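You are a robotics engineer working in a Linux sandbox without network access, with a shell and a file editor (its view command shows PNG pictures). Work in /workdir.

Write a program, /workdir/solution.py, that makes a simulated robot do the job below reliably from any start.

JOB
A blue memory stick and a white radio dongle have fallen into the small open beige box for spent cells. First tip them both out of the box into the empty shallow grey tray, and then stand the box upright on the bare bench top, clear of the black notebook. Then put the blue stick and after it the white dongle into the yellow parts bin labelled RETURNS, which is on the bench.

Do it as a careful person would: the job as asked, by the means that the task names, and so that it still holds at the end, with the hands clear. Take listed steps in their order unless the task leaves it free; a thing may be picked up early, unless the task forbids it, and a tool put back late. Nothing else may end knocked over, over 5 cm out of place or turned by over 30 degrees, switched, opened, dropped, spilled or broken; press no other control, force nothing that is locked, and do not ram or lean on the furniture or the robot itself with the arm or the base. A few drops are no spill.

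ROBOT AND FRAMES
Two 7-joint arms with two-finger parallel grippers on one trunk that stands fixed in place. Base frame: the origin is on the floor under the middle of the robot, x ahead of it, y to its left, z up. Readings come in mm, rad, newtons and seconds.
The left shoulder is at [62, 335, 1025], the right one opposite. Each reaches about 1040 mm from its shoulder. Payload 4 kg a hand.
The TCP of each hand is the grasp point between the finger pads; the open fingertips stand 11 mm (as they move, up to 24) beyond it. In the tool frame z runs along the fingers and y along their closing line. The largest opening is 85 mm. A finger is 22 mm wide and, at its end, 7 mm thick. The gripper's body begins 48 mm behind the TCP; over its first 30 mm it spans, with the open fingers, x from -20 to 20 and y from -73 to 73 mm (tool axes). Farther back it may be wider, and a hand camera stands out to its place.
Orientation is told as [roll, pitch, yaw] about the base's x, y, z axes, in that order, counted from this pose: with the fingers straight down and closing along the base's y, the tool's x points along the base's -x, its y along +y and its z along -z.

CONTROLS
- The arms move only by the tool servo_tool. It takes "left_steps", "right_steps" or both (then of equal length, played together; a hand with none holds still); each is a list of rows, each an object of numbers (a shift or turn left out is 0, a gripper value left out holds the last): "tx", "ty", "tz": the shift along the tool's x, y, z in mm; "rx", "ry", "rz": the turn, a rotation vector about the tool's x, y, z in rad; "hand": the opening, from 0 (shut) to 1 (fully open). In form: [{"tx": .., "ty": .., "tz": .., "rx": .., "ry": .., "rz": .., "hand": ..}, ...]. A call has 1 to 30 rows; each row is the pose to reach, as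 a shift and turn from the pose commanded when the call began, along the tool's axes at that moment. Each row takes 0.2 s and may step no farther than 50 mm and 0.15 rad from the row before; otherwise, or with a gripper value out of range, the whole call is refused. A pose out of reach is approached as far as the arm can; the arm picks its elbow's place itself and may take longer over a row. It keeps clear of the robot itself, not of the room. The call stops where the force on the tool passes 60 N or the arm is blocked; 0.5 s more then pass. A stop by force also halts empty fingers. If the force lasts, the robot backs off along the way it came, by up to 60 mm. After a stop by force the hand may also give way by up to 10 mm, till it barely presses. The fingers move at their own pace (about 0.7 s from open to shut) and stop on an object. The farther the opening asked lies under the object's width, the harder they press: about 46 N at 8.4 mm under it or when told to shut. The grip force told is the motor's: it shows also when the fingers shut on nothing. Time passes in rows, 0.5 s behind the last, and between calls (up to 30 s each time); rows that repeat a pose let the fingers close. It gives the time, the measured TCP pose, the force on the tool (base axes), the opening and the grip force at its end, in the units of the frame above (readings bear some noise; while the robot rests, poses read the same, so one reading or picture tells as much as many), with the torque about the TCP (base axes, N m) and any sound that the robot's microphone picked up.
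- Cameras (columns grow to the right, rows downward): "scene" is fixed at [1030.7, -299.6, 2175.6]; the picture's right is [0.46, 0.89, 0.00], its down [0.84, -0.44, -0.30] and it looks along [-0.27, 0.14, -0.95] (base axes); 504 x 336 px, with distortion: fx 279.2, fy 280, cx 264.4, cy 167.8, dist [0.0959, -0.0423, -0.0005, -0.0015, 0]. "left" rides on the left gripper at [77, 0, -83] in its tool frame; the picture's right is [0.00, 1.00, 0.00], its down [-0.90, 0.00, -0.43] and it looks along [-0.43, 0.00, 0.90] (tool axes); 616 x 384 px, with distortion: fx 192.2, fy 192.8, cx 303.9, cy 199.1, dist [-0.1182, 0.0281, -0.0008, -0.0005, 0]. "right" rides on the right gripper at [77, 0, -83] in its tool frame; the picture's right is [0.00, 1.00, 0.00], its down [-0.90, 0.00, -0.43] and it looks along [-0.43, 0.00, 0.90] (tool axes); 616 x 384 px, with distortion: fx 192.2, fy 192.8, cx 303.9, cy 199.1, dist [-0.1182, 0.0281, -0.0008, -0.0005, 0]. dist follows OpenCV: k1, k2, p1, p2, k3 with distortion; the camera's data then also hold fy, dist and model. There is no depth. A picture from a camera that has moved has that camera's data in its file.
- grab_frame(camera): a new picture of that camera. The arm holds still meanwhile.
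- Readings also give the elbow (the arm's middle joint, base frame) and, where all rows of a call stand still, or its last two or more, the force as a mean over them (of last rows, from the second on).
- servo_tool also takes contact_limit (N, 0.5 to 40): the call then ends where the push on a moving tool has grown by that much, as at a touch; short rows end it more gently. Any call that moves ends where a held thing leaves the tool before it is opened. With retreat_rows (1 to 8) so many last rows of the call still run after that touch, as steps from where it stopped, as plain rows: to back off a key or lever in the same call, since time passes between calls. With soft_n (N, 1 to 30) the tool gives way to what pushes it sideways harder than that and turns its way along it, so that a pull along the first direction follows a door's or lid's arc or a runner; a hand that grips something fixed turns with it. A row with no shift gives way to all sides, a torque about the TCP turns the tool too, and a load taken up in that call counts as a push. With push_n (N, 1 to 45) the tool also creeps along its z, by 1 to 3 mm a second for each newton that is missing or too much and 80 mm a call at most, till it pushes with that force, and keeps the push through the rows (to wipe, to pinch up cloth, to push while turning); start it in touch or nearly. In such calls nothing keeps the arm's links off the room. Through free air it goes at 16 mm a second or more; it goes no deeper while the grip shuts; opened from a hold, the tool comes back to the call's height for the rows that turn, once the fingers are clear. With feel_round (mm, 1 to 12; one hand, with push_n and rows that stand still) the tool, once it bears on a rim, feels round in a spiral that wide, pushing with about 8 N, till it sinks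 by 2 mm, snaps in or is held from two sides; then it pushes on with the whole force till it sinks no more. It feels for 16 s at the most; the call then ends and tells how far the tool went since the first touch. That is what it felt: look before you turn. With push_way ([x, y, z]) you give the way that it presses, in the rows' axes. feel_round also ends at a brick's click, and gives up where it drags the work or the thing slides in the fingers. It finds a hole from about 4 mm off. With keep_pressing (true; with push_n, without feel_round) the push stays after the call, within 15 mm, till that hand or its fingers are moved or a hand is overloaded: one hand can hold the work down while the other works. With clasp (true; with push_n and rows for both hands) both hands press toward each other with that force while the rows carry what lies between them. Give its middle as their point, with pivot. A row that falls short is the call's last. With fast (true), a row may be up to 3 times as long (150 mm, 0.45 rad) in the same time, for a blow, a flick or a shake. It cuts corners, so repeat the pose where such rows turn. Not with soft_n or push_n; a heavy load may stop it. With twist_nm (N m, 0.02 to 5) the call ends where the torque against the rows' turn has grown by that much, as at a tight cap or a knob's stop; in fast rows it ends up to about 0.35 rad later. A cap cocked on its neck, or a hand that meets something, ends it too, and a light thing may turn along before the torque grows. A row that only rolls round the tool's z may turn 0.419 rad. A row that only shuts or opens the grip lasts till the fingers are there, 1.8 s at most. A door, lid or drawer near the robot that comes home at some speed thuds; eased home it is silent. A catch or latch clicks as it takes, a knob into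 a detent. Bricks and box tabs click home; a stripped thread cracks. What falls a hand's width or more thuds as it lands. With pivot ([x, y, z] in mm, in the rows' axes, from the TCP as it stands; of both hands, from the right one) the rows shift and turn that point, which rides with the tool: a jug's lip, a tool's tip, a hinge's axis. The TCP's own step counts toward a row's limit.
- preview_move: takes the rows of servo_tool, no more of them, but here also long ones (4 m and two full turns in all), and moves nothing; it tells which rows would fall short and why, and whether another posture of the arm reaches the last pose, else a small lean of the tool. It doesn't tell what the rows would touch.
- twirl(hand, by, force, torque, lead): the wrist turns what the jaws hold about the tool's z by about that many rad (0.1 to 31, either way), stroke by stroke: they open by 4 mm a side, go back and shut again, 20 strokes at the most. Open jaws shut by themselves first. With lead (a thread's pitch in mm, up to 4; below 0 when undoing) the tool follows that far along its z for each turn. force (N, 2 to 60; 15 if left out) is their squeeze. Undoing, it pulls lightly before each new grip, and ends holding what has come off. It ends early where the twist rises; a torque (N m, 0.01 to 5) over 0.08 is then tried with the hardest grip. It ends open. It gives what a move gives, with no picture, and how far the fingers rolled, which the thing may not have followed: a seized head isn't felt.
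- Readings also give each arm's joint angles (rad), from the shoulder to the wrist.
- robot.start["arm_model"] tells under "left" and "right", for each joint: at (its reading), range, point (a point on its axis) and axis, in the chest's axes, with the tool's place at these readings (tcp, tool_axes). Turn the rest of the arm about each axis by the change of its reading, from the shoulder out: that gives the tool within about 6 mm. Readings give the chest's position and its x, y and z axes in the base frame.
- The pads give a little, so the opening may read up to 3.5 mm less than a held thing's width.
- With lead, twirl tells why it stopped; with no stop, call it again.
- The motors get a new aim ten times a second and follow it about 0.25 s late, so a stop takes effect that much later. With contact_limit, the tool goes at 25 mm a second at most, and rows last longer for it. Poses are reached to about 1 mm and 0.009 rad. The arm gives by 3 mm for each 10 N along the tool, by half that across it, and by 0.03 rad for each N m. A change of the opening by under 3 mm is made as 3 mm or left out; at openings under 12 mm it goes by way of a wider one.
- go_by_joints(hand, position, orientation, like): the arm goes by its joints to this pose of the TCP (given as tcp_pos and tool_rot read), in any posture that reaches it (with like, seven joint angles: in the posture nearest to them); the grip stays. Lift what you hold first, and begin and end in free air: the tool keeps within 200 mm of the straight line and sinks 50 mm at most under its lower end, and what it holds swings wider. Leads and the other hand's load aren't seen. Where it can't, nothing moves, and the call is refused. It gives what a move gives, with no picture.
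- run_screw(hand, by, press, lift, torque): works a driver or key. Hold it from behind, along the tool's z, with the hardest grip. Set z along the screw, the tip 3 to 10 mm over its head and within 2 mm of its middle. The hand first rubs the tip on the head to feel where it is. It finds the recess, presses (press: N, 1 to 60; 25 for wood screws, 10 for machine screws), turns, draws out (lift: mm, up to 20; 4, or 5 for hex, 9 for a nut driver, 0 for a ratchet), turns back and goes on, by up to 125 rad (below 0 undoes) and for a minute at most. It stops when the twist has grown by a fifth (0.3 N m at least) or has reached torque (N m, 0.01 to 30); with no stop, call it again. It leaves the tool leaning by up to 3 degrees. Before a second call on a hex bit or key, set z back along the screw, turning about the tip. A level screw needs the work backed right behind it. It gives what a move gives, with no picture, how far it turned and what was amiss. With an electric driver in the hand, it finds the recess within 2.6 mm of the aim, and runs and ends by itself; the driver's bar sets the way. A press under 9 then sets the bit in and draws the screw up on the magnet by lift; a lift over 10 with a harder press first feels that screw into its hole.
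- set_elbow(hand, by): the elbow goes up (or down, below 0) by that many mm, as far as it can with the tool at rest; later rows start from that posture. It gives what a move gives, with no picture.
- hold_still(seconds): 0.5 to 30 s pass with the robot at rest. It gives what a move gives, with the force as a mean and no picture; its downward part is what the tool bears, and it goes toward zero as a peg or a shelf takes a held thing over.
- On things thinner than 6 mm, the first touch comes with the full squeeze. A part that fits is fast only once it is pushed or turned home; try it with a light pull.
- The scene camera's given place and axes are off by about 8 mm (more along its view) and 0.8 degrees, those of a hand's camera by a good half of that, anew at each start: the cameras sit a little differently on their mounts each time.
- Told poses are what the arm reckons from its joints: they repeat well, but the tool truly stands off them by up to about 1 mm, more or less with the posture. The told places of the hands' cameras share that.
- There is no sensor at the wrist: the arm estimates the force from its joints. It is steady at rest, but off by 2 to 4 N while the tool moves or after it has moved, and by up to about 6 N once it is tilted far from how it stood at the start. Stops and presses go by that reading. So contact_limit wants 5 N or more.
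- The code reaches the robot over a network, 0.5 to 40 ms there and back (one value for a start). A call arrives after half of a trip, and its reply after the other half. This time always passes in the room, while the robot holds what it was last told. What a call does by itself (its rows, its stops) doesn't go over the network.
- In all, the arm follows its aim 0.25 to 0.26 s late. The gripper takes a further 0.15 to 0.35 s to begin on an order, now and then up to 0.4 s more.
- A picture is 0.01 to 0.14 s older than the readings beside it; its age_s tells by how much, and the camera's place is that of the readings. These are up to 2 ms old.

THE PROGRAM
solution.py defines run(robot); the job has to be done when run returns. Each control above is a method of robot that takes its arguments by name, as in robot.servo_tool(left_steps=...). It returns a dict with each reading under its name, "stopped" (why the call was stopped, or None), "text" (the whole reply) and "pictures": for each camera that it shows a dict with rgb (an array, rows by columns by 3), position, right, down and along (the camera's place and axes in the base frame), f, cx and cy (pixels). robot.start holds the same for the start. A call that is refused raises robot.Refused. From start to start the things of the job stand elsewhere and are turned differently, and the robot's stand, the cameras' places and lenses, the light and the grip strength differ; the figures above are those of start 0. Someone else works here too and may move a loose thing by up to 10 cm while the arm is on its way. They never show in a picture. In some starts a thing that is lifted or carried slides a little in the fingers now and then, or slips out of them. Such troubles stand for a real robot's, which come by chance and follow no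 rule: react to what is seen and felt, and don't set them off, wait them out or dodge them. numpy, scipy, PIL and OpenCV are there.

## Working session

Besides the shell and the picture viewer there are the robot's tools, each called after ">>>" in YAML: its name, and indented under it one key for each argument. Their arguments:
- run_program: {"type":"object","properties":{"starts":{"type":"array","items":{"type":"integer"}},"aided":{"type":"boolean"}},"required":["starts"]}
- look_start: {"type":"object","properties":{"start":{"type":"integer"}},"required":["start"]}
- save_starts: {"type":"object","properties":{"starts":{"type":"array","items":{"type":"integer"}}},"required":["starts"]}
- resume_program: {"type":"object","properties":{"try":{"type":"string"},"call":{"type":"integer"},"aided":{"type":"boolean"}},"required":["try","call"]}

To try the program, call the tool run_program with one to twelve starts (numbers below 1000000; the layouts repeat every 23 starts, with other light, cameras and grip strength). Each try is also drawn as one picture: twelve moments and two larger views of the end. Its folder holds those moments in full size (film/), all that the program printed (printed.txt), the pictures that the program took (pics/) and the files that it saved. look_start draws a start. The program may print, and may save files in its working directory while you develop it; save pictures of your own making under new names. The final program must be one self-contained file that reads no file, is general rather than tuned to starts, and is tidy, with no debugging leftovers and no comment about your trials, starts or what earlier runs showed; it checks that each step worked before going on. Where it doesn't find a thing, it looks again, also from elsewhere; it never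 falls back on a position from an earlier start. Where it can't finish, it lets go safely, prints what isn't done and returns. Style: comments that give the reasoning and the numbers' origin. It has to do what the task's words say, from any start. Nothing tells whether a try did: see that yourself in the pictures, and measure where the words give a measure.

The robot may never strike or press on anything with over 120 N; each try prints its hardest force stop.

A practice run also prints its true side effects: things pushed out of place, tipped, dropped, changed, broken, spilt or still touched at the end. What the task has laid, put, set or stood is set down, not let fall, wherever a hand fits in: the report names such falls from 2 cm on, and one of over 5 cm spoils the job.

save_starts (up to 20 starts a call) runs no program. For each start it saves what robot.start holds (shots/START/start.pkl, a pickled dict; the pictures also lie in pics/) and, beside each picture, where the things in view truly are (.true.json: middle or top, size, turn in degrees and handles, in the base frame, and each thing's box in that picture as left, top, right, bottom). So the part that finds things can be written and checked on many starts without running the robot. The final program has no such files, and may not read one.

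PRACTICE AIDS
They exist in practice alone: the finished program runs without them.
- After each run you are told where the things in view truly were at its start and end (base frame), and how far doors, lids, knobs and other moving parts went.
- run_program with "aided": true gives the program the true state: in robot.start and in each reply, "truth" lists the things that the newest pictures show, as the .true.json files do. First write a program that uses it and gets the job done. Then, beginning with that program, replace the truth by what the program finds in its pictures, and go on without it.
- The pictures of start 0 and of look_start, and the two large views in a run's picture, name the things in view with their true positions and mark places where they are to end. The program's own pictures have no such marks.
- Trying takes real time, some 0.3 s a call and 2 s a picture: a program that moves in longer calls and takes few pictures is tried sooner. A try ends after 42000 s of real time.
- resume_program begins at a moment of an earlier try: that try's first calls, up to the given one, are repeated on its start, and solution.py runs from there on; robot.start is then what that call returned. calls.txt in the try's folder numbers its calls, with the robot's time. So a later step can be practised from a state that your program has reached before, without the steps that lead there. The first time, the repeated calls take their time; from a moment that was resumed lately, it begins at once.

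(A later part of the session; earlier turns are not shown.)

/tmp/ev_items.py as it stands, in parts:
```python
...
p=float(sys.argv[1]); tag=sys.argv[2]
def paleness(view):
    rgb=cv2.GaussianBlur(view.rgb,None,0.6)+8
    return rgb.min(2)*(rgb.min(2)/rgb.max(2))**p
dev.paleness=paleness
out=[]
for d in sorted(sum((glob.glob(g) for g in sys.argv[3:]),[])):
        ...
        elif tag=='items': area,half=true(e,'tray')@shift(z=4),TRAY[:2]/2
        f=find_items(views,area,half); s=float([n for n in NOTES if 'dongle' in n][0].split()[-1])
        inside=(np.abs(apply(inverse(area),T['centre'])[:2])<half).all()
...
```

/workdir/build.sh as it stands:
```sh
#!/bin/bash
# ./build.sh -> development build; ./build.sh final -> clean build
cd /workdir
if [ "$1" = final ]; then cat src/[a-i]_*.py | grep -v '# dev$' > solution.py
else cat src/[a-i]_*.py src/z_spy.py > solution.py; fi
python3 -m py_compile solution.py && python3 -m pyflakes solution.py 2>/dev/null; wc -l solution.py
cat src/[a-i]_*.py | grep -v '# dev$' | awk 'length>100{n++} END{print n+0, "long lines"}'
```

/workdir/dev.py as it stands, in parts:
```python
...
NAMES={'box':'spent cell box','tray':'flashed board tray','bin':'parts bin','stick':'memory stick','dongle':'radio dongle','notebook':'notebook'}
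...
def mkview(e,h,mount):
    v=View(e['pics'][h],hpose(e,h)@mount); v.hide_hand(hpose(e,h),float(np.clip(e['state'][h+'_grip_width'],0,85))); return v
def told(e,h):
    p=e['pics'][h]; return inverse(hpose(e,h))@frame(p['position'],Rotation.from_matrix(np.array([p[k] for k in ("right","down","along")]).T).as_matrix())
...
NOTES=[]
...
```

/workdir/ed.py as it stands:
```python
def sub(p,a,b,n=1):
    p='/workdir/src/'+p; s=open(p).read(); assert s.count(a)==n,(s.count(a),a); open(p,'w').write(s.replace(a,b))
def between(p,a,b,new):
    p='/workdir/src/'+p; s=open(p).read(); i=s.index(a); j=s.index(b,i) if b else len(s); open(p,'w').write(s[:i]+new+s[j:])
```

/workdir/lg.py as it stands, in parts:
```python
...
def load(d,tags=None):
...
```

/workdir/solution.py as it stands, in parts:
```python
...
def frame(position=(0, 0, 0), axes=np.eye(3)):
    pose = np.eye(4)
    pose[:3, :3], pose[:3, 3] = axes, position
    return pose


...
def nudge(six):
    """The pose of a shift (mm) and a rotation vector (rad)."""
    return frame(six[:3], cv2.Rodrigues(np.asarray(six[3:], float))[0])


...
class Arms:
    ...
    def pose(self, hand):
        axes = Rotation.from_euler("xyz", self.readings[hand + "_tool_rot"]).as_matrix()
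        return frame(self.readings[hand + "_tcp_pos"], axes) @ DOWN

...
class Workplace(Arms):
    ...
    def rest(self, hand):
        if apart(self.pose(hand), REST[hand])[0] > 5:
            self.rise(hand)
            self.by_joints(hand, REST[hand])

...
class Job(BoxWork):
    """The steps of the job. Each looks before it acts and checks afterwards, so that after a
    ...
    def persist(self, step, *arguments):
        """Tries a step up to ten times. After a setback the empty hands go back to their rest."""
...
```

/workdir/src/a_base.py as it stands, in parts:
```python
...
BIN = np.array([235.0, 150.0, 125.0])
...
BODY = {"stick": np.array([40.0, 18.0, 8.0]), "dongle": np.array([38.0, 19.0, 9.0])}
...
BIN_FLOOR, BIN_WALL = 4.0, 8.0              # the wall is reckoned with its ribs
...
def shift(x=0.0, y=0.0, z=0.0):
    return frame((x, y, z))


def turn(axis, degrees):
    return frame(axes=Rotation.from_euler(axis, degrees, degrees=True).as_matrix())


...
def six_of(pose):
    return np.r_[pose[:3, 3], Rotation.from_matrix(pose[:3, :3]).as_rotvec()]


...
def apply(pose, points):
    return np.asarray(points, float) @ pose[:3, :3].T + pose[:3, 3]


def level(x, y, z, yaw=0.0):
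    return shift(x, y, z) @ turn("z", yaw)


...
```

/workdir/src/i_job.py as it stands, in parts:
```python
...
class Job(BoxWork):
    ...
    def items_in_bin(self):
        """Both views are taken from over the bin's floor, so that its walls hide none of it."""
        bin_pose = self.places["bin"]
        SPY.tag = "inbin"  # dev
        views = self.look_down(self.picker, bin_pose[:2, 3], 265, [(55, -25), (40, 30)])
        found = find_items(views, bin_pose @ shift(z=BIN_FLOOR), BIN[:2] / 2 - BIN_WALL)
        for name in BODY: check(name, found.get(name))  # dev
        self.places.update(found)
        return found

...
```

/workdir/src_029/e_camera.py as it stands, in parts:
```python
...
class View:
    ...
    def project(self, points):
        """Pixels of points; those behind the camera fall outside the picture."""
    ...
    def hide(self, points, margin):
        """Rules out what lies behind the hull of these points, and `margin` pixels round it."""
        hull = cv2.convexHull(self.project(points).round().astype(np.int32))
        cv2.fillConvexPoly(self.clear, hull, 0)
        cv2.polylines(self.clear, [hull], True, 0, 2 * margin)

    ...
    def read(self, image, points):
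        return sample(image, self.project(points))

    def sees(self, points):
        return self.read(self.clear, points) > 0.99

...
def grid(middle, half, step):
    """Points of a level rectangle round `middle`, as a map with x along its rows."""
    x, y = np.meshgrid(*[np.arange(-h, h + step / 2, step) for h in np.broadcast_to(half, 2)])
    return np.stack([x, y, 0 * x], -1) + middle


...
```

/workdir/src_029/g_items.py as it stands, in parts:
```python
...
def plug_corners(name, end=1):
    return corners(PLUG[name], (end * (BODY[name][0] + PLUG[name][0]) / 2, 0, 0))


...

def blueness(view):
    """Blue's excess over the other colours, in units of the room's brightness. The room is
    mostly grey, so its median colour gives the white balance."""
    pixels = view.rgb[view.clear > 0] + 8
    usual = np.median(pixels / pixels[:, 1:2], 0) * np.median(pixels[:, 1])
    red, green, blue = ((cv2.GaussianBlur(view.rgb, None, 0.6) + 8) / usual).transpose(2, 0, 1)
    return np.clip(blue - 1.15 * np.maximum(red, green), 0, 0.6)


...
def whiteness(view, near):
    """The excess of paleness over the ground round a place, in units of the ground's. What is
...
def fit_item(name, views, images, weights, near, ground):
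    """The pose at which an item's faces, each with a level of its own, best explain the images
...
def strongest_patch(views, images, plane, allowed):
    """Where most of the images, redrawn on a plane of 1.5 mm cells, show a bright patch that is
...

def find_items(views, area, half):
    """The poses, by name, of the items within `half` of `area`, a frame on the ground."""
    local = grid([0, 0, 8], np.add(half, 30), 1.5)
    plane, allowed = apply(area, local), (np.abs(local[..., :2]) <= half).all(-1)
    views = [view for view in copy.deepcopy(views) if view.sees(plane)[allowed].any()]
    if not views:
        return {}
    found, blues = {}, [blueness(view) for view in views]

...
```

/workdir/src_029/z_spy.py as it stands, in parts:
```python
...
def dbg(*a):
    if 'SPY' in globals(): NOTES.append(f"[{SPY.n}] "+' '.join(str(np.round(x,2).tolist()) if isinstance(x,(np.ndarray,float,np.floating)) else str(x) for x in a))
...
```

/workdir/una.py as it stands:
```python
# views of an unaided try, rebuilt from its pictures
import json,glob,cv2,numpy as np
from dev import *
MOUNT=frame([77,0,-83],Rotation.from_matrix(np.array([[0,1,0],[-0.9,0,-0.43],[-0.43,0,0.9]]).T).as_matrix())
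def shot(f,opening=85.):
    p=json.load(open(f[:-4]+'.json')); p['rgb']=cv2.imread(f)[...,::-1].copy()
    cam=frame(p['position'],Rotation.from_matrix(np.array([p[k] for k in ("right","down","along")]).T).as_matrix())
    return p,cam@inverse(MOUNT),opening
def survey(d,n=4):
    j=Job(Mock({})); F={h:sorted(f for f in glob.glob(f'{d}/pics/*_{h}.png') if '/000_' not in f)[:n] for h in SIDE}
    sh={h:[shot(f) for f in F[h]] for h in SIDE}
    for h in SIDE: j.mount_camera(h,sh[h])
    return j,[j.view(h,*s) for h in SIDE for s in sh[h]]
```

```bash
cd /workdir && python3 - <<'EOF'
from ed import *
s=open('src/g_items.py').read()
a=s.index('def blueness(view):'); b=s.index('def paleness(view):')
s=s[:a]+'''def balanced(view):
    """Red, green and blue in units of the room's brightness. The room is mostly grey, so its
    median colour gives the white balance."""
    pixels = view.rgb[view.clear > 0] + 8
    usual = np.median(pixels / pixels[:, 1:2], 0) * np.median(pixels[:, 1])
    return ((cv2.GaussianBlur(view.rgb, None, 0.6) + 8) / usual).transpose(2, 0, 1)


def blueness(view):
    """Blue's excess over the other colours."""
    red, green, blue = balanced(view)
    return np.clip(blue - 1.15 * np.maximum(red, green), 0, 0.6)


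'''+s[b:]
a=s.index('def find_items(views, area, half):')
s=s[:a]+'''def find_stick(views, plane, allowed, ground):
    """Either item may lie under the other, so the other's colour tells nothing about it."""
    blues = [blueness(view) for view in views]
    near = strongest_patch(views, blues, plane, allowed)
    weights = [view.clear * ((whiteness(view, near) < 0.3) | (blue > 0.05))
               for view, blue in zip(views, blues)]
    stick, strength = fit_item("stick", views, blues, weights, near, ground)
    dbg("stick strength", strength)  # dev
    return stick if strength > 0.08 else None   # about 0.55 on it, 0.2 on its edge, 0 without it


def dongle_on_grey(views, plane, allowed, ground):
    """In the tray and on the bench the dongle is told by its brightness."""
    pales = [np.log(paleness(view)) for view in views]
    pales = [np.maximum(pale, np.median(view.read(pale, plane)[allowed & view.sees(plane)]))
             for view, pale in zip(views, pales)]
    near = strongest_patch(views, pales, plane, allowed)
    whites = [whiteness(view, near) for view in views]
    weights = [view.clear * (blueness(view) < 0.1) for view in views]
    dongle, strength = fit_item("dongle", views, whites, weights, near, ground)
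    dbg("dongle strength", strength)  # dev
    return dongle if strength > 0.25 else None  # 0.5 and more on it, under 0.1 without it


def dongle_on_yellow(views, plane, allowed, ground):
    """The bin's floor may gleam as brightly as the dongle, but keeps its colour: its blue stays
    under 0.65 of its red. Only the dongle's place is found here, not its turn."""
    for view in views:
        red, green, blue = balanced(view)
        share = view.read(blue / np.maximum(red, green), plane)
        allowed = allowed & view.sees(plane) & (share > 0.7) & (share < 1.2)
    # The seam between the stick's blue and the yellow is grey too, but under 4.5 mm wide.
    patch = plane[ndimage.binary_opening(allowed, np.ones((3, 3)))]
    dbg("dongle strength", len(patch))  # dev
    # On its edge the dongle covers 150 cells.
    return level(*patch[:, :2].mean(0), ground + BODY["dongle"][2] / 2) if len(patch) > 45 else None


def find_items(views, area, half, find_dongle=dongle_on_grey):
    """The poses, by name, of the items within `half` of `area`, a frame on the ground."""
    local = grid([0, 0, 8], np.add(half, 30), 1.5)
    plane, allowed = apply(area, local), (np.abs(local[..., :2]) <= half).all(-1)
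    views = [view for view in copy.deepcopy(views) if view.sees(plane)[allowed].any()]
    if not views:
        return {}
    found = {"stick": find_stick(views, plane, allowed, area[2, 3])}
    if found["stick"] is not None:
        for view, end in itertools.product(views, (-1, 1)):
            view.hide(apply(found["stick"], plug_corners("stick", end)), 1)     # it shines white
    found["dongle"] = find_dongle(views, plane, allowed, area[2, 3])
    return {name: pose for name, pose in found.items() if pose is not None}
'''
open('src/g_items.py','w').write(s)
sub('i_job.py','''        found = find_items(views, bin_pose @ shift(z=BIN_FLOOR), BIN[:2] / 2 - BIN_WALL)
''','''        floor = bin_pose @ shift(z=BIN_FLOOR)
        found = find_items(views, floor, BIN[:2] / 2 - BIN_WALL, dongle_on_yellow)
''')
s=open('/tmp/ev_items.py').read()
s=s.replace("dev.paleness=paleness\n","").replace("f=find_items(views,area,half)","f=find_items(views,area,half,dongle_on_yellow if tag=='inbin' else dongle_on_grey)")
open('/tmp/ev_items.py','w').write(s)
EOF
export OMP_NUM_THREADS=1
(timeout 570 python3 /tmp/ev_items.py 2 inbin 'runs/030_*' 'runs/024_*' 'runs/021_*' 'runs/020_*' > /tmp/o0.txt 2>&1 &) ; timeout 570 python3 /tmp/ev_items.py 3 inbin 'runs/019_*' 'runs/016_*' 'runs/015_*' 'runs/022_*' 'runs/023_*' > /tmp/o1.txt 2>&1; sleep 20; cat /tmp/o0.txt /tmp/o1.txt
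```

```text
with [83.0, 137.0, 302.0, 306.0, 308.0, 309.0, 316.0, 317.0, 321.0, 321.0, 321.0, 328.0, 328.0, 329.0, 330.0, 331.0, 331.0, 332.0, 335.0, 336.0, 336.0, 336.0, 340.0, 340.0, 341.0, 342.0, 343.0, 345.0, 345.0, 347.0, 350.0, 351.0, 351.0, 357.0, 358.0, 374.0]
without [0.0, 0.0, 0.0, 0.0, 0.0, 0.0, 0.0, 0.0, 0.0, 0.0, 0.0, 0.0, 0.0, 0.0, 0.0, 0.0, 0.0, 0.0, 0.0, 0.0, 0.0, 0.0, 0.0, 0.0, 0.0, 0.0, 0.0, 0.0, 0.0, 0.0, 0.0, 0.0, 0.0, 0.0, 0.0, 0.0, 0.0, 0.0]
errors [0.9, 1.1, 1.2, 1.5, 1.6, 1.9, 2.3, 2.3, 2.4, 2.4, 2.4, 2.6, 2.6, 2.6, 2.7, 2.9, 2.9, 2.9, 3.0, 3.1, 3.1, 3.1, 3.2, 3.3, 3.5, 3.6, 3.7, 3.8, 4.0, 4.0, 4.2, 4.5, 4.9, 5.0, 6.3, 8.1]
with [296.0, 314.0, 315.0, 317.0, 321.0, 321.0, 323.0, 323.0, 326.0, 327.0, 328.0, 329.0, 329.0, 332.0, 333.0, 334.0, 336.0, 336.0, 338.0, 338.0, 339.0, 340.0, 341.0, 343.0, 344.0, 345.0, 348.0, 348.0, 357.0, 373.0]
without [0.0, 0.0, 0.0, 0.0, 0.0, 0.0, 0.0, 0.0, 0.0, 0.0, 0.0, 0.0, 0.0, 0.0, 0.0, 0.0, 0.0, 0.0, 0.0, 0.0, 0.0, 0.0, 0.0, 0.0, 0.0, 0.0, 0.0, 0.0, 0.0, 0.0, 0.0]
errors [1.4, 1.5, 1.6, 1.7, 1.8, 1.8, 1.9, 2.2, 2.4, 2.6, 2.7, 2.7, 2.7, 2.9, 3.0, 3.0, 3.1, 3.2, 3.2, 3.3, 3.6, 3.7, 4.1, 4.2, 4.2, 4.5, 4.7, 4.8, 5.0, 5.9]
```

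```bash
cd /workdir && export OMP_NUM_THREADS=1
(timeout 570 python3 /tmp/ev_items.py 2 items 'runs/030_*' 'runs/024_*' 'runs/023_*' > /tmp/o0.txt 2>&1 &) ; timeout 570 python3 /tmp/ev_items.py 3 items 'runs/021_*' 'runs/022_*'  > /tmp/o1.txt 2>&1; sleep 40; cat /tmp/o0.txt /tmp/o1.txt; python3 - <<'EOF'
import una,numpy as np
j,v=una.survey('runs/029_start120')
np.set_printoptions(precision=5)
for h in j.mounts: print(h,una.six_of(j.mounts[h]).tolist())
EOF
```

```text
with [0.02, 0.22, 0.29, 0.3, 0.56, 0.57, 0.58, 0.62, 0.62, 0.64, 0.65, 0.65, 0.66, 0.66, 0.68, 0.7, 0.71, 0.71, 0.71, 0.72, 0.73, 0.75, 0.76, 0.76, 0.78, 0.83, 0.88, 0.91]
without [0.01]
errors [-1.0, -1.0, 0.5, 0.5, 0.6, 0.6, 0.6, 0.7, 0.7, 0.7, 0.7, 0.7, 0.8, 0.8, 0.8, 0.8, 0.8, 0.9, 0.9, 0.9, 1.0, 1.0, 1.0, 1.0, 1.1, 1.4, 14.0, 14.2]
left [80.61472187458689, -1.5449712651707481, -93.47973349200625, -0.3560388005897567, -0.34014770345108963, 1.541412857123601]
right [76.47734768022639, 3.288133019410402, -83.05606583263418, -0.34731160101771424, -0.3423887019426883, 1.541836594234066]
```

```bash
cd /workdir && cat /tmp/o0.txt; python3 - <<'EOF'
import pickle,glob
for f in glob.glob('/tmp/ev_items_*.pkl'):
    for o in pickle.load(open(f,'rb')):
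        if (o[2] and (o[3]<0.45 or o[4]>3)) or (not o[2] and o[3]>0.1): print(f[-7:],o)
EOF
pgrep -af ev_items
```

```text
3.0.pkl ('runs/021_start75', 107, np.True_, 0.22, -1, 918.0)
3.0.pkl ('runs/021_start82', 107, np.True_, 0.02, -1, 918.0)
3.0.pkl ('runs/022_start71', 106, np.True_, 0.3, np.float64(14.221258446529193), 918.0)
3.0.pkl ('runs/022_start71', 137, np.True_, 0.29, np.float64(14.04397167855493), 918.0)
9197 timeout 570 python3 /tmp/ev_items.py 2 items runs/030_* runs/024_* runs/023_*
```

```bash
cd /workdir && sleep 100; cat /tmp/o0.txt; python3 - <<'EOF'
from dev import *
ims=[]
for d,n in (('runs/021_start75',107),('runs/021_start82',107),('runs/022_start71',106)):
    L=lg.load(d,tags=['items']); es=[e for e in L if e['tag']=='items' and e['pics'] and n-7<e['n']<=n and e['name']=='grab_frame']
    h=list(es[0]['pics'])[0]; print(d,h,[(e['n'],round(e['state'][h+'_grip_width'])) for e in es],[es[-1]['truth'][NAMES[k]]['centre'] for k in BODY])
    row=[]
    for e in es[:4]:
        v=mkview(e,h,told(e,h)); c=v.project(np.array(e['truth'][NAMES['dongle']]['centre'])).astype(int)
        im=np.pad(e['pics'][h]['rgb'],((80,80),(80,80),(0,0)))[c[1]:c[1]+160,c[0]:c[0]+160]
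        row.append(cv2.resize(im,None,fx=1.6,fy=1.6))
    ims.append(np.hstack(row+[0*row[0]]*(4-len(row))))
    print([l[:60] for l in open(d+'/notes.txt') if l.startswith(f'[{n}]')])
cv2.imwrite('m1.png',np.vstack(ims)[...,::-1])
EOF
```

```text
with [0.06, 0.21, 0.36, 0.49, 0.53, 0.56, 0.59, 0.59, 0.62, 0.62, 0.63, 0.64, 0.66, 0.66, 0.66, 0.67, 0.67, 0.68, 0.69, 0.7, 0.7, 0.71, 0.71, 0.72, 0.73, 0.75, 0.76, 0.77, 0.8, 0.8, 0.83, 0.83, 0.84, 0.86, 0.9, 0.95]
without [0.0, 0.0, 0.01, 0.01, 0.01, 0.02]
errors [-1.0, -1.0, 0.2, 0.2, 0.5, 0.5, 0.5, 0.5, 0.6, 0.6, 0.7, 0.7, 0.7, 0.7, 0.7, 0.7, 0.7, 0.7, 0.8, 0.8, 0.8, 0.8, 0.8, 0.9, 0.9, 1.0, 1.0, 1.0, 1.0, 1.1, 1.1, 1.3, 1.4, 1.4, 1.6, 1.8]
runs/021_start75 right [(101, 85), (103, 85), (105, 85), (107, 85)] [[520.0, -42.0, 927.0], [514.0, -36.0, 918.0]]
['[107] see tray [-0.56, 0.84, 0.62] 0.6\n', '[107] stick strength 0.56\n', '[107] dongle strength 0.22\n', '[107] see stick [-0.43, 0.64, 0.84] slope/roll [-0.0, 0.0] [', '[107] SEE dongle none [514.0, -36.0, 918.0]\n']
runs/021_start82 right [(101, 85), (103, 85), (105, 85), (107, 85)] [[470.0, -44.0, 927.0], [474.0, -41.0, 918.0]]
['[107] see tray [0.05, 0.22, 0.62] -0.38\n', '[107] stick strength 0.56\n', '[107] dongle strength 0.02\n', '[107] see stick [0.42, 0.41, -0.16] slope/roll [-0.0, 0.0] [', '[107] SEE dongle none [474.0, -41.0, 918.0]\n']
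runs/022_start71 right [(100, 85), (102, 85), (104, 85), (106, 85)] [[541.0, -43.0, 927.0], [543.0, -36.0, 918.0]]
['[106] see tray [-0.79, 0.57, 0.46] 0.23\n', '[106] stick strength 0.56\n', '[106] dongle strength 0.29\n', '[106] see stick [-1.47, -0.5, -0.79] slope/roll [-0.0, -0.0]', '[106] see dongle [3.85, 0.75, 13.71] slope/roll [-40.0, -29.']
```

View /workdir/m1.png

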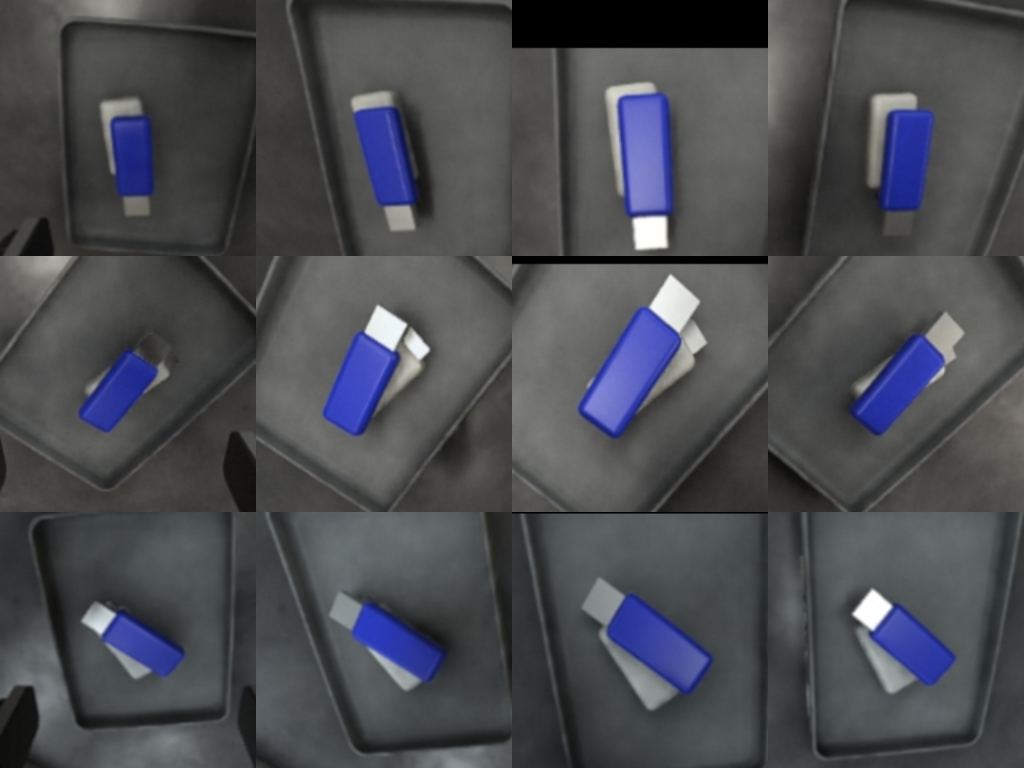

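```bash
cd /workdir && python3 - <<'EOF'
from ed import *
sub('g_items.py','''None  # 0.5 and more on it, under 0.1 without it''','''None  # about 0.7 on it, under 0.05 without it''')
EOF
./build.sh && cat > /tmp/stub120.py <<'EOF'

def _setup(robot):
    job=Job(robot); job.bench=910.; job.poured=True
    job.mounts={'left':nudge(np.array([80.6147,-1.545,-93.48,-0.356039,-0.340148,1.541413])),'right':nudge(np.array([76.477,3.288,-83.056,-0.347312,-0.342389,1.541837]))}
    job.places={'tray':level(578,-31,911,-14),'bin':level(460,-375,910,116),'notebook':level(540,210,910,0),'box':level(535,392,910,-75)}
    return job
def _run(robot):
    job=_setup(robot); job.taken={'stick'}; job.places['stick']=level(*job.pose('right')[:2,3],910)
    job.rest('right')
    try:
        job.persist(job.put_in_bin,'stick'); print('done')
    except Trouble as t: print(t)
    print('\n'.join(n[:120] for n in NOTES if 'sag' not in n and 'raised' not in n))
EOF
cat /tmp/stub120.py >> solution.py; python3 -c "
import dev; print(dev.six_of(dev.frame([77,0,-83]))) 
import una; print(dev.six_of(una.MOUNT))"
```

```text
1830 solution.py
0 long lines
[ 77.   0. -83.   0.   0.   0.]
[ 77.     0.   -83.    -0.35  -0.35   1.54]
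```

>>> resume_program:
  try: "029_start120"
  call: 139
  aided: true

```text
start 120: the program ran to its end; ended at 326 s after 51 calls; force stops 0; side effects: none; picture: runs/031_start120/film.png
truly, at the start (base frame, mm): spent cell box middle [530.0, 200.0, 953.0], turned 0.0 degrees; flashed board tray middle [578.0, -31.0, 917.0], turned -14.0 degrees; bench top top [680.0, -90.0, 910.0], turned -90.0 degrees; parts bin middle [460.0, -375.0, 972.0], turned 26.0 degrees; radio dongle middle [526.0, 200.0, 939.0], turned -90.0 degrees; notebook middle [540.0, 210.0, 916.0], turned -90.0 degrees; case lid middle [695.0, -150.0, 945.0], turned -90.0 degrees
truly, at the end (base frame, mm): spent cell box middle [497.0, 401.0, 940.0], turned -90.0 degrees; flashed board tray middle [578.0, -31.0, 917.0], turned -14.0 degrees; bench top top [680.0, -90.0, 910.0], turned -90.0 degrees; memory stick middle [430.0, -376.0, 918.0], turned -23.0 degrees; parts bin middle [460.0, -375.0, 973.0], turned 26.0 degrees; radio dongle middle [564.0, -28.0, 918.0], turned 22.0 degrees; microfibre cloth middle [613.0, 658.0, 921.0], its own corners [[503.0, 751.0, 922.0], [518.0, 554.0, 921.0], [716.0, 568.0, 921.0], [701.0, 765.0, 921.0]], 100% lying open; case lid middle [695.0, -150.0, 945.0], turned -90.0 degrees; field case middle [695.0, -150.0, 927.0], turned -90.0 degrees; bench brush middle [761.0, -214.0, 916.0], turned -90.0 degrees; soldering iron middle [720.0, -571.0, 949.0], turned -90.0 degrees; solder reel middle [801.0, -340.0, 926.0], turned -90.0 degrees; iron rest middle [720.0, -588.0, 937.0], turned -90.0 degrees; iron cord middle [782.0, -506.0, 917.0]; repair board middle [830.0, -250.0, 926.0], turned -90.0 degrees; board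 holder middle [830.0, -250.0, 917.0], turned -90.0 degrees
truly, parts that move: sweep button slides from 0 (shut) to 2 (open) mm: -0 at the start, -0 to -0 on the way, -0 at the end; analyser switch turns from -12 (shut) to 12 (open) degrees: -12 at the start, -12 to -12 on the way, -12 at the end; top bench drawer slides from 0 (shut) to 380 (open) mm: 0 at the start, 0 to 0 on the way, 0 at the end
done
[6] see bin [-0.99, 1.53, 0.0] 0.44
[16] see tray [-0.41, 0.22, 0.6] -0.01
[16] stick strength 0.0
[16] dongle strength 0.65
[16] SEE stick none [504.0, -252.0, 914.0]
[16] see dongle [-0.55, 0.17, -0.08] slope/roll [-0.0, -0.0] [914.0, 923.0]
[21] stick strength 0.0
[21] dongle strength 0
[21] SEE stick none [504.0, -252.0, 914.0]
[21] SEE dongle none [564.0, -28.0, 918.0]
[30] stick strength 0.54
[30] dongle strength 0.01
[30] see stick [-0.3, 0.99, -0.63] slope/roll [0.0, 0.0] [910.0, 918.0]
[30] SEE dongle none [564.0, -28.0, 918.0]
[34] pinch stick 15 1 27.01 18.01
[37] closed 14.51 18.0 22.1
[40] place 6.36 [20.37, 15.0, 32.74, 0.11, 0.23, -0.87]
[41] binfit 25275.0 3.99 0.03
[43] down -1.54
[51] stick strength 0.41
[51] dongle strength 0
[51] see stick [0.94, -3.74, 2.7] slope/roll [-0.0, -30.0] [914.0, 922.0]
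[51] SEE dongle none [564.0, -28.0, 918.0]
```

```bash
cd /workdir && ./build.sh && cat /tmp/stub120.py >> solution.py && cat >> solution.py <<'EOF'

_feas=Job.feasible
WANT=[44,False]
def feasible(self,options,margin):
    options=[o for o in options if (o[3]>30)==WANT[1]]
    if options and np.degrees(np.arccos(-options[0][1][2,2]))>WANT[0]:
        yield from _feas(self,options,margin)
Job.feasible=feasible
def _run(robot):
    job=_setup(robot); job.places['box']=level(497,401,910,-90); job.taken={'stick'}; job.places['stick']=level(*job.pose('right')[:2,3],910)
    job.rest('right')
    try:
        job.persist(job.put_in_bin,'stick'); WANT[:]=[29,True]; job.persist(job.put_in_bin,'dongle'); print('done')
    except Trouble as t: print(t)
    print('\n'.join(n[:120] for n in NOTES if not any(k in n for k in ('sag','raised','strength','SEE'))))
EOF
```

```text
1830 solution.py
0 long lines
```

>>> resume_program:
  try: "029_start120"
  call: 139
  aided: true

```text
start 120: the program ran to its end; ended at 416 s after 102 calls; force stops 0; side effects: none; picture: runs/032_start120/film.png
truly, at the start (base frame, mm): spent cell box middle [530.0, 200.0, 953.0], turned 0.0 degrees; flashed board tray middle [578.0, -31.0, 917.0], turned -14.0 degrees; bench top top [680.0, -90.0, 910.0], turned -90.0 degrees; parts bin middle [460.0, -375.0, 972.0], turned 26.0 degrees; radio dongle middle [526.0, 200.0, 939.0], turned -90.0 degrees; notebook middle [540.0, 210.0, 916.0], turned -90.0 degrees; case lid middle [695.0, -150.0, 945.0], turned -90.0 degrees
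truly, at the end (base frame, mm): spent cell box middle [497.0, 401.0, 940.0], turned -90.0 degrees; flashed board tray middle [578.0, -31.0, 917.0], turned -14.0 degrees; bench top top [680.0, -90.0, 910.0], turned -90.0 degrees; memory stick middle [524.0, -426.0, 918.0], turned 19.0 degrees; parts bin middle [459.0, -375.0, 972.0], turned 26.0 degrees; radio dongle middle [450.0, -422.0, 918.0], turned -128.0 degrees; microfibre cloth middle [613.0, 658.0, 921.0], its own corners [[503.0, 751.0, 922.0], [518.0, 554.0, 921.0], [716.0, 568.0, 921.0], [701.0, 765.0, 921.0]], 100% lying open; case lid middle [695.0, -150.0, 945.0], turned -90.0 degrees; field case middle [695.0, -150.0, 927.0], turned -90.0 degrees; bench brush middle [761.0, -214.0, 916.0], turned -90.0 degrees; soldering iron middle [720.0, -571.0, 949.0], turned -90.0 degrees; solder reel middle [801.0, -340.0, 926.0], turned -90.0 degrees; iron cord middle [782.0, -506.0, 917.0]; iron rest middle [720.0, -588.0, 937.0], turned -90.0 degrees; repair board middle [830.0, -250.0, 926.0], turned -90.0 degrees; board holder middle [830.0, -250.0, 917.0], turned -90.0 degrees
truly, parts that move: analyser switch turns from -12 (shut) to 12 (open) degrees: -12 at the start, -12 to -12 on the way, -12 at the end; sweep button slides from 0 (shut) to 2 (open) mm: -0 at the start, -0 to -0 on the way, -0 at the end
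Setback: the stick slipped out of the fingers.
done
[6] see bin [-1.01, 1.83, 0.0] 0.09
[16] see tray [-0.24, 0.15, 0.71] -0.05
[16] see dongle [-0.26, -0.03, -0.14] slope/roll [-0.0, 0.0] [914.0, 923.0]
[30] see stick [-0.28, 0.97, 0.58] slope/roll [0.0, 0.0] [910.0, 918.0]
[34] pinch stick 45 1 27.0 18.0
[37] closed 14.5 18.0 22.1
[41] place 16.58 [-40.73, 15.0, 59.23, 0.14, 0.09, -2.0]
[42] binfit 25402.0 2.53 0.71
[43] slip stick [456.7, -416.71, 1028.86] 36.8 14.4
[43] SETBACK the stick slipped out of the fingers
[50] see bin [-0.8, 1.76, -0.29] 0.68
[60] see tray [-0.38, 0.27, 0.72] -0.01
[60] see dongle [-0.44, 0.16, -0.07] slope/roll [-0.0, -0.0] [914.0, 923.0]
[65] see stick [0.54, 2.56, 3.22] slope/roll [0.0, -38.0] [914.0, 922.0]
[70] see bin [-1.13, 1.75, -0.28] 0.95
[80] see tray [-0.41, 0.28, 0.64] -0.09
[80] see dongle [-0.44, 0.09, -0.04] slope/roll [-0.0, 0.0] [914.0, 923.0]
[83] pinch dongle 30 6 51.02 38.02
[86] closed 34.52 37.9 17.8
[90] place 9.59 [-40.73, 30.0, 34.85, 0.14, 0.22, -1.13]
[91] binfit 15153.0 3.66 0.26
[94] down -0.57
[102] see stick [-2.5, -0.42, 1.88] slope/roll [-4.0, 14.0] [914.0, 922.0]
[102] see dongle [-2.08, 1.36, 0.22] slope/roll [0.0, 0.0] [914.0, 923.0]
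```

```bash
cd /workdir && cat /tmp/mg.py; cat src/f_things.py
```

```text
from una import *
import dev,re
src=open('src/f_things.py').read()
src=re.sub(r'    return pose if score > ([0-9.]+) else None',r'    SC.append(score); return pose if score > \1 else None',src)
src=src.replace('    return pose if gain >','    SC.append(gain/area); return pose if gain >')
dev.SC=[]; exec(src,dev.__dict__)
LAY={s:layout(s) for s in range(23)}
for d in sorted(glob.glob('runs/02[459]_*')):
    s=int(d.split('start')[1]); j,V=survey(d); dev.SC.clear(); ok=j.map_bench(V)
    err=[]
    for n in ('tray','bin','box','notebook'):
        if n in j.places:
            T=true(LAY[s%23],n); P=j.places[n]; err+=[np.hypot(*(T-P)[:2,3]),abs(wrap(yaw_of(T)-yaw_of(P),360 if n=='bin' else 180))]
    print(s,ok,*np.round(dev.SC,2),'|',*np.round(err,1),'|',NOTES[-2][-4:],NOTES[-1][-4:],flush=True)


# ---------------------------------------------------------------------------------------------
# Finding the bench, the tray, the box, the notebook and the bin. A search covers the level
# rectangle `middle` +- `half`, and gives a pose or None.
# ---------------------------------------------------------------------------------------------
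def outline(size, inset, gap):
    """Points along the four straight sides of a thing's top, and their outward normals."""
    points, normals = [], []
    for along, across in ((0, 1), (1, 0)):
        for side in (-1, 1):
            span = size[along] / 2 - 7         # short of the rounded corners
            for place in np.linspace(-span, span, int(2 * span / gap)):
                normals.append(side * np.eye(3)[across])
                points.append(place * np.eye(3)[along] + [0, 0, size[2]]
                              + (size[across] / 2 - inset) * normals[-1])
    return np.array(points), np.array(normals)


def sharpness(view, points):
    """How finely a view shows level ground at these points: 1 at 300 mm straight below it."""
    offset = view.pose[:3, 3] - points
    return (view.sees(points) * 300 * offset[..., 2] / (offset ** 2).sum(-1)).astype(np.float32)


def bench_height(views, middle, half):
    """The height at which the views, redrawn on a level plane, agree best in their fine grain."""
    def agreement(height):
        plane = grid([*middle, height], half, 3.0)
        grain = []
        for view in views:
            drawn = view.read(view.shade, plane)
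            fine = cv2.GaussianBlur(drawn, None, 1) - cv2.GaussianBlur(drawn, None, 3)
            grain.append(np.tanh(fine / 0.01) * view.sees(plane))
        return sum((a * b).mean() for a, b in itertools.combinations(grain, 2))
    return max(np.arange(820.0, 1000.0, 3.0), key=agreement)


def rectangles(views, size, foot, middle, half, count):
    """The poses at which the outline of a thing's top shows best, each with the share of it."""
    step = 2.0
    plane = grid([*middle, foot + size[2]], np.add(half, size[0] * 0.6), step)
    field, total = 0, 0.3
    for view in views:
        rise_y, rise_x = np.gradient(cv2.GaussianBlur(view.read(view.shade, plane), None, 0.8))
        # Squared, a gradient is the same for edges of either sign and for both sides of a line,
        # while those of clutter cancel out. Above 2 % a step, a stronger edge counts no more.
        squared = (rise_x + 1j * rise_y) ** 2
        weight = cv2.erode(sharpness(view, plane), np.ones((5, 5))) ** 2
        field, total = field + weight * squared / (np.abs(squared) + 0.02 ** 2), total + weight
    spectrum = fft.fft2(field / total, [fft.next_fast_len(n) for n in plane.shape[:2]])
    points, normals = outline(size, 1.0, 1.0)
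    yaws = np.arange(0, 180, 250 / size[0])         # a step moves the corners by about 2 mm
    scores = []
    for yaw in yaws:
        column, row = (apply(turn("z", yaw), points)[:, :2] / step).round().astype(int).T
        pattern = np.zeros(spectrum.shape, np.complex64)
        np.add.at(pattern, (row, column), (apply(turn("z", yaw), normals) @ [1, 1j, 0]) ** 2)
        score = fft.ifft2(spectrum * fft.fft2(pattern).conj()).real / len(points)
        scores.append(score[:plane.shape[0], :plane.shape[1]].astype(np.float32))
    best, turned = np.max(scores, 0), yaws[np.argmax(scores, 0)]
    best[(np.abs(plane[..., :2] - middle) > half).any(-1)] = 0
    peaks = np.argwhere((best == ndimage.maximum_filter(best, 9)) & (best > 0))
    return [(level(*plane[r, c, :2], foot, turned[r, c]), best[r, c])
            for r, c in sorted(peaks, key=lambda peak: -best[tuple(peak)])[:count]]


def fit_rim(views, size, pose, reach=5, leaning=False):
    """The pose near this one at which a thin bright rim shows best, and how well (0 to 1)."""
    points, normals = outline(size, 1.2, 3.0)
    probes = np.array([points, points - 3 * normals, points + 3 * normals])
    images = [cv2.merge([cv2.GaussianBlur(view.shade, None, 0.7), view.clear]) for view in views]
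    top = shift(z=size[2])

    def moved(x):
        """x holds three shifts, the yaw and perhaps two leans, the turns as arcs at 50 mm."""
        leans = x[4:] if leaning else np.zeros(2)
        return pose @ top @ nudge(np.r_[x[:3], leans / 50, x[3] / 50]) @ inverse(top)

    def match(x):
        seen = np.array([v.read(image, apply(moved(x), probes)) for v, image in zip(views, images)])
        (rim, inner, outer), weight = seen[..., 0].transpose(1, 0, 2), seen[..., 1].min(1) ** 8
        ridge = (np.tanh((rim - inner) / 0.15) + np.tanh((rim - outer) / 0.15)) / 2
        return (ridge * weight).sum() / max(weight.sum(), len(points) / 2)

    count = 6 if leaning else 4
    shifts = itertools.product(*[np.arange(-most, most + 1, 2.5) for most in (reach, reach, 5)])
    start = max((np.r_[offset, np.zeros(count - 3)] for offset in shifts), key=match)
    best, score = climb(match, [1.5] * count, start)
    return moved(best), score


def fit_back_wall(view, pose):
    """The box's pose, and how well it shows (0 to 1), from a close view of its back wall. The
    box may have slid by up to 44 mm in the plane of the pads, and swung a little."""
    x, y, z = BOX / [2, 2, 1]
    # Foot and corners are rounded, so the outline lies a little within the box's size.
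    foot, rim = [[-x, y - 8, 2], [-x, 8 - y, 2]], [[-x, 8 - y, z], [-x, y - 8, z]]
    side = np.array([[5 - x, y - 1.1, z - 6], [5 - x, y - 1.1, 6]])
    edges = np.array([foot, side, rim, side[::-1] * [1, -1, 1]])
    image = cv2.GaussianBlur(np.log(view.rgb + 8), None, 1.0)
    middle = shift(-x, 0, z / 2)

    def moved(change):
        six = [change[0], 0, change[1], 0, np.radians(change[2]), 0]
        return pose @ middle @ nudge(six) @ inverse(middle)

    def match(changes, width=2.0):
        """The wall differs from what lies outside its edges, and is even within them."""
        placed = np.vstack([apply(moved(change), edges) for change in changes])
        (inner, outer), (deeper, _) = (view.astride(image, placed, 10, k * width) for k in (1, 3))
        step, rest = (np.linalg.norm(inner - other, axis=-1) for other in (outer, deeper))
        score = (np.tanh(step / 0.4) - np.tanh(rest / 1.5)).reshape(len(changes), -1).mean(1)
        return score - (np.asarray(changes)[:, 2] / 15) ** 2

    shifts = np.arange(-44, 45, 2.0)
    changes = np.array(list(itertools.product(shifts, shifts, [0])))
    changes = changes[changes[:, :2] @ pose[2, [0, 2]] < 8]     # it slides down, not up
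    fits = [climb(lambda change: match([change])[0], [1.5, 1.5, 2], start)
            for start in changes[np.argsort(-match(changes, 3.0))[:5]]]
    best, score = max(fits, key=lambda fit: fit[1])
    return moved(best), score


def tint(views, points, bench):
    """The log colour at these points against that of the bench round them, less the bin."""
    around = grid([*points.mean(0)[:2], bench], 170, 10).reshape(-1, 3)
    ratios = [np.zeros((0, 3))]
    for view in views:
        grey = view.read(yellowness(view), around) < -0.99
        if grey.any():
            usual = np.median(view.read(view.rgb, around)[grey], 0)
            colours = view.read(view.rgb, points)[view.sees(points)]
            ratios.append(np.log((colours + 8) / (usual + 8)))
    ratios = np.vstack(ratios)
    return np.median(ratios, 0) if len(ratios) else np.zeros(3)


def find_tray(views, bench, middle, half):
    """The tray's floor is a plain grey, about a third lighter than the bench."""
    found = []
    for pose, share in rectangles(views, TRAY, bench, middle, half, 4):
        floor = grid([0, 0, TRAY_FLOOR], TRAY[:2] / 2 - 15, 5).reshape(-1, 3)
        colour = tint(views, apply(pose, floor), bench)
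        if share > 0.3 and -0.1 < colour.mean() < 0.65 and np.ptp(colour) < 0.2:
            pose, rim = fit_rim(views, TRAY, pose, 10)
            found.append((share + rim - abs(colour.mean() - 0.3), pose))
    score, pose = max(found, key=lambda f: f[0], default=(0, None))
    return pose if score > 0.55 else None


def find_box(views, bench, middle, half):
    """The box by its bright rim: on the bench, on the notebook, or leaning on some edge."""
    found = [fit_rim(views, BOX, pose) for foot in (bench, bench + NOTEBOOK[2])
             for pose, _ in rectangles(views, BOX, foot, middle, half, 2)]
    if not found:
        return None
    pose, score = max(found, key=lambda f: f[1])
    # The freedom to lean gains about 0.01 on a level rim, and 0.1 or more on a leaning one.
    leaning, better = fit_rim(views, BOX, pose, leaning=True)
    if better > score + 0.04 and leaning[2, 2] < np.cos(np.radians(4)):
        pose, score = leaning, better
    return pose if score > 0.42 else None


def find_notebook(views, bench, middle, half):
    """The notebook is hardly darker than the bench, but of a warmer hue."""
    warmths = [np.log((view.rgb[..., 0] + 8) / (view.rgb[..., 2] + 8)) for view in views]
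    images = [cv2.merge([cv2.GaussianBlur(warmth, None, 2), view.clear])
              for view, warmth in zip(views, warmths)]
    points, normals = outline(NOTEBOOK, 0, 5)
    found = []
    for pose, share in rectangles(views, NOTEBOOK, bench, middle, half, 16):
        probes = apply(pose, [points - 8 * normals, points + 8 * normals])
        seen = np.array([view.read(image, probes) for view, image in zip(views, images)])
        (inner, outer), weight = seen[..., 0].transpose(1, 0, 2), seen[..., 1].min(1)
        warmer = (np.tanh((inner - outer) / 0.03) * weight).sum() / (weight.sum() + 1)
        found.append((share + warmer, pose))
    score, pose = max(found, key=lambda f: f[0], default=(0, None))
    return pose if score > 0.6 else None


def bin_faces():
    """The outlines of the bin's floor and walls, cut fine enough to follow the lens's bending.
    The bin narrows by 4 mm a side toward its foot."""
    x, y, z = BIN / [2, 2, 1] - [1, 0.5, 0]
    left = np.array([[4 - x, y - 4, 0], [x - 4, y - 4, 0], [x, y, z], [2 - x, y, z],
                     [-x, y - 2, BIN_FRONT]])
    right = left * [1, -1, 1]
    faces = [left, right] + [np.array([left[i], left[j], right[j], right[i]])
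                             for i, j in ((0, 1), (1, 2), (4, 0))]
    return [np.linspace(f, np.roll(f, -1, 0), 8, False, axis=1).reshape(-1, 3) for f in faces]


def yellowness(view):
    """1 on yellow and on what yellow encloses, -1 on what is clearly not yellow, and 0 where that
    is in doubt or the view is blocked."""
    red, green, blue = cv2.GaussianBlur(view.rgb, None, 0.8).transpose(2, 0, 1)
    # This share is about 0.5 on the bin, 0.25 where it gleams and on cardboard, 0 on grey things.
    share = (np.minimum(red, green) - blue) / (np.maximum(red, green) + 20)
    yellow, grey = ndimage.binary_fill_holes(share > 0.33), share < 0.17
    return np.where(yellow, view.clear, -view.clear * grey)


def fit_bin(views, guesses):
    """The pose, near one of the guesses, at which the bin's shape covers most that is yellow and
    least that is not. With it come that gain and the area covered, both in pixels."""
    images = [cv2.merge([image, np.abs(image)]) for image in map(yellowness, views)]
    faces = bin_faces()

    def cover(pose):
        sums = np.zeros(2)
        for view, image in zip(views, images):
            mask = np.zeros(image.shape[:2], np.uint8)
            for face in faces:
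                sixteenths = (16 * view.project(apply(pose, face))).astype(np.int32)
                cv2.fillPoly(mask, [sixteenths], 1, cv2.LINE_8, 4)
            sums += cv2.countNonZero(mask) * np.array(cv2.mean(image, mask)[:2])
        return tuple(sums)

    def refined(guess):
        def moved(x):
            return guess @ level(x[0], x[1], 0, x[2])
        return moved(climb(lambda x: cover(moved(x))[0], [12, 12, 8], precision=0.3)[0])

    pose = max(map(refined, guesses), key=cover)
    return pose, *cover(pose)


def find_bin(views, bench, middle, half):
    """Space inside the bin looks yellow from everywhere; that gives a first guess of its place."""
    planes = [grid([*middle, bench + z], np.add(half, 140), 4) for z in (5, 60)]
    votes = np.array([view.read(yellowness(view), np.array(planes)) for view in views])
    blobs, count = ndimage.label(votes.sum((0, 1)) > 0.6 * np.abs(votes).sum((0, 1)) + 0.5)
    if not count:
        return None
    place = planes[0][blobs == 1 + np.argmax(np.bincount(blobs.ravel())[1:])].mean(0)
    pose, gain, area = fit_bin(views, [level(*place[:2], bench, yaw) for yaw in range(0, 360, 45)])
    return pose if gain > max(0.75 * area, 4000) else None


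def bare_bench(views, bench, notebook):
    """A map of the bench round the notebook: its points, and each one's distance from anything
    that is not bare bench. Bare bench is even in at least a quarter of the views (the patterns of
    glare move from view to view), and it adjoins the notebook, unlike the floor or other tables."""
    step = 1.5
    plane = grid([*notebook[:2, 3], bench], (330, 480), step)
    even = seen = 0
    for view in views:
        drawn = cv2.GaussianBlur(view.read(view.shade, plane), None, 1.2)
        usable = cv2.erode(sharpness(view, plane), np.ones((9, 9))) > 0.2
        slope = ndimage.maximum_filter(np.hypot(*np.gradient(drawn)), 3)
        even, seen = even + usable * (slope < 0.028), seen + usable
    marks, _ = ndimage.label(4 * even <= seen, np.ones((3, 3)))
    specks = np.bincount(marks.ravel()) < 60
    off_notebook = gaps(plane, [block(notebook, NOTEBOOK)])
    free = ((marks == 0) | specks[marks]) & (off_notebook > 3)
    room = ndimage.distance_transform_edt(np.pad(free, 1))[1:-1, 1:-1] * step
    areas, _ = ndimage.label(room > 20)
    adjoining = np.isin(areas, areas[(areas > 0) & (off_notebook < 30)])
    return plane, room * (ndimage.distance_transform_edt(~adjoining) * step < 20)
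```

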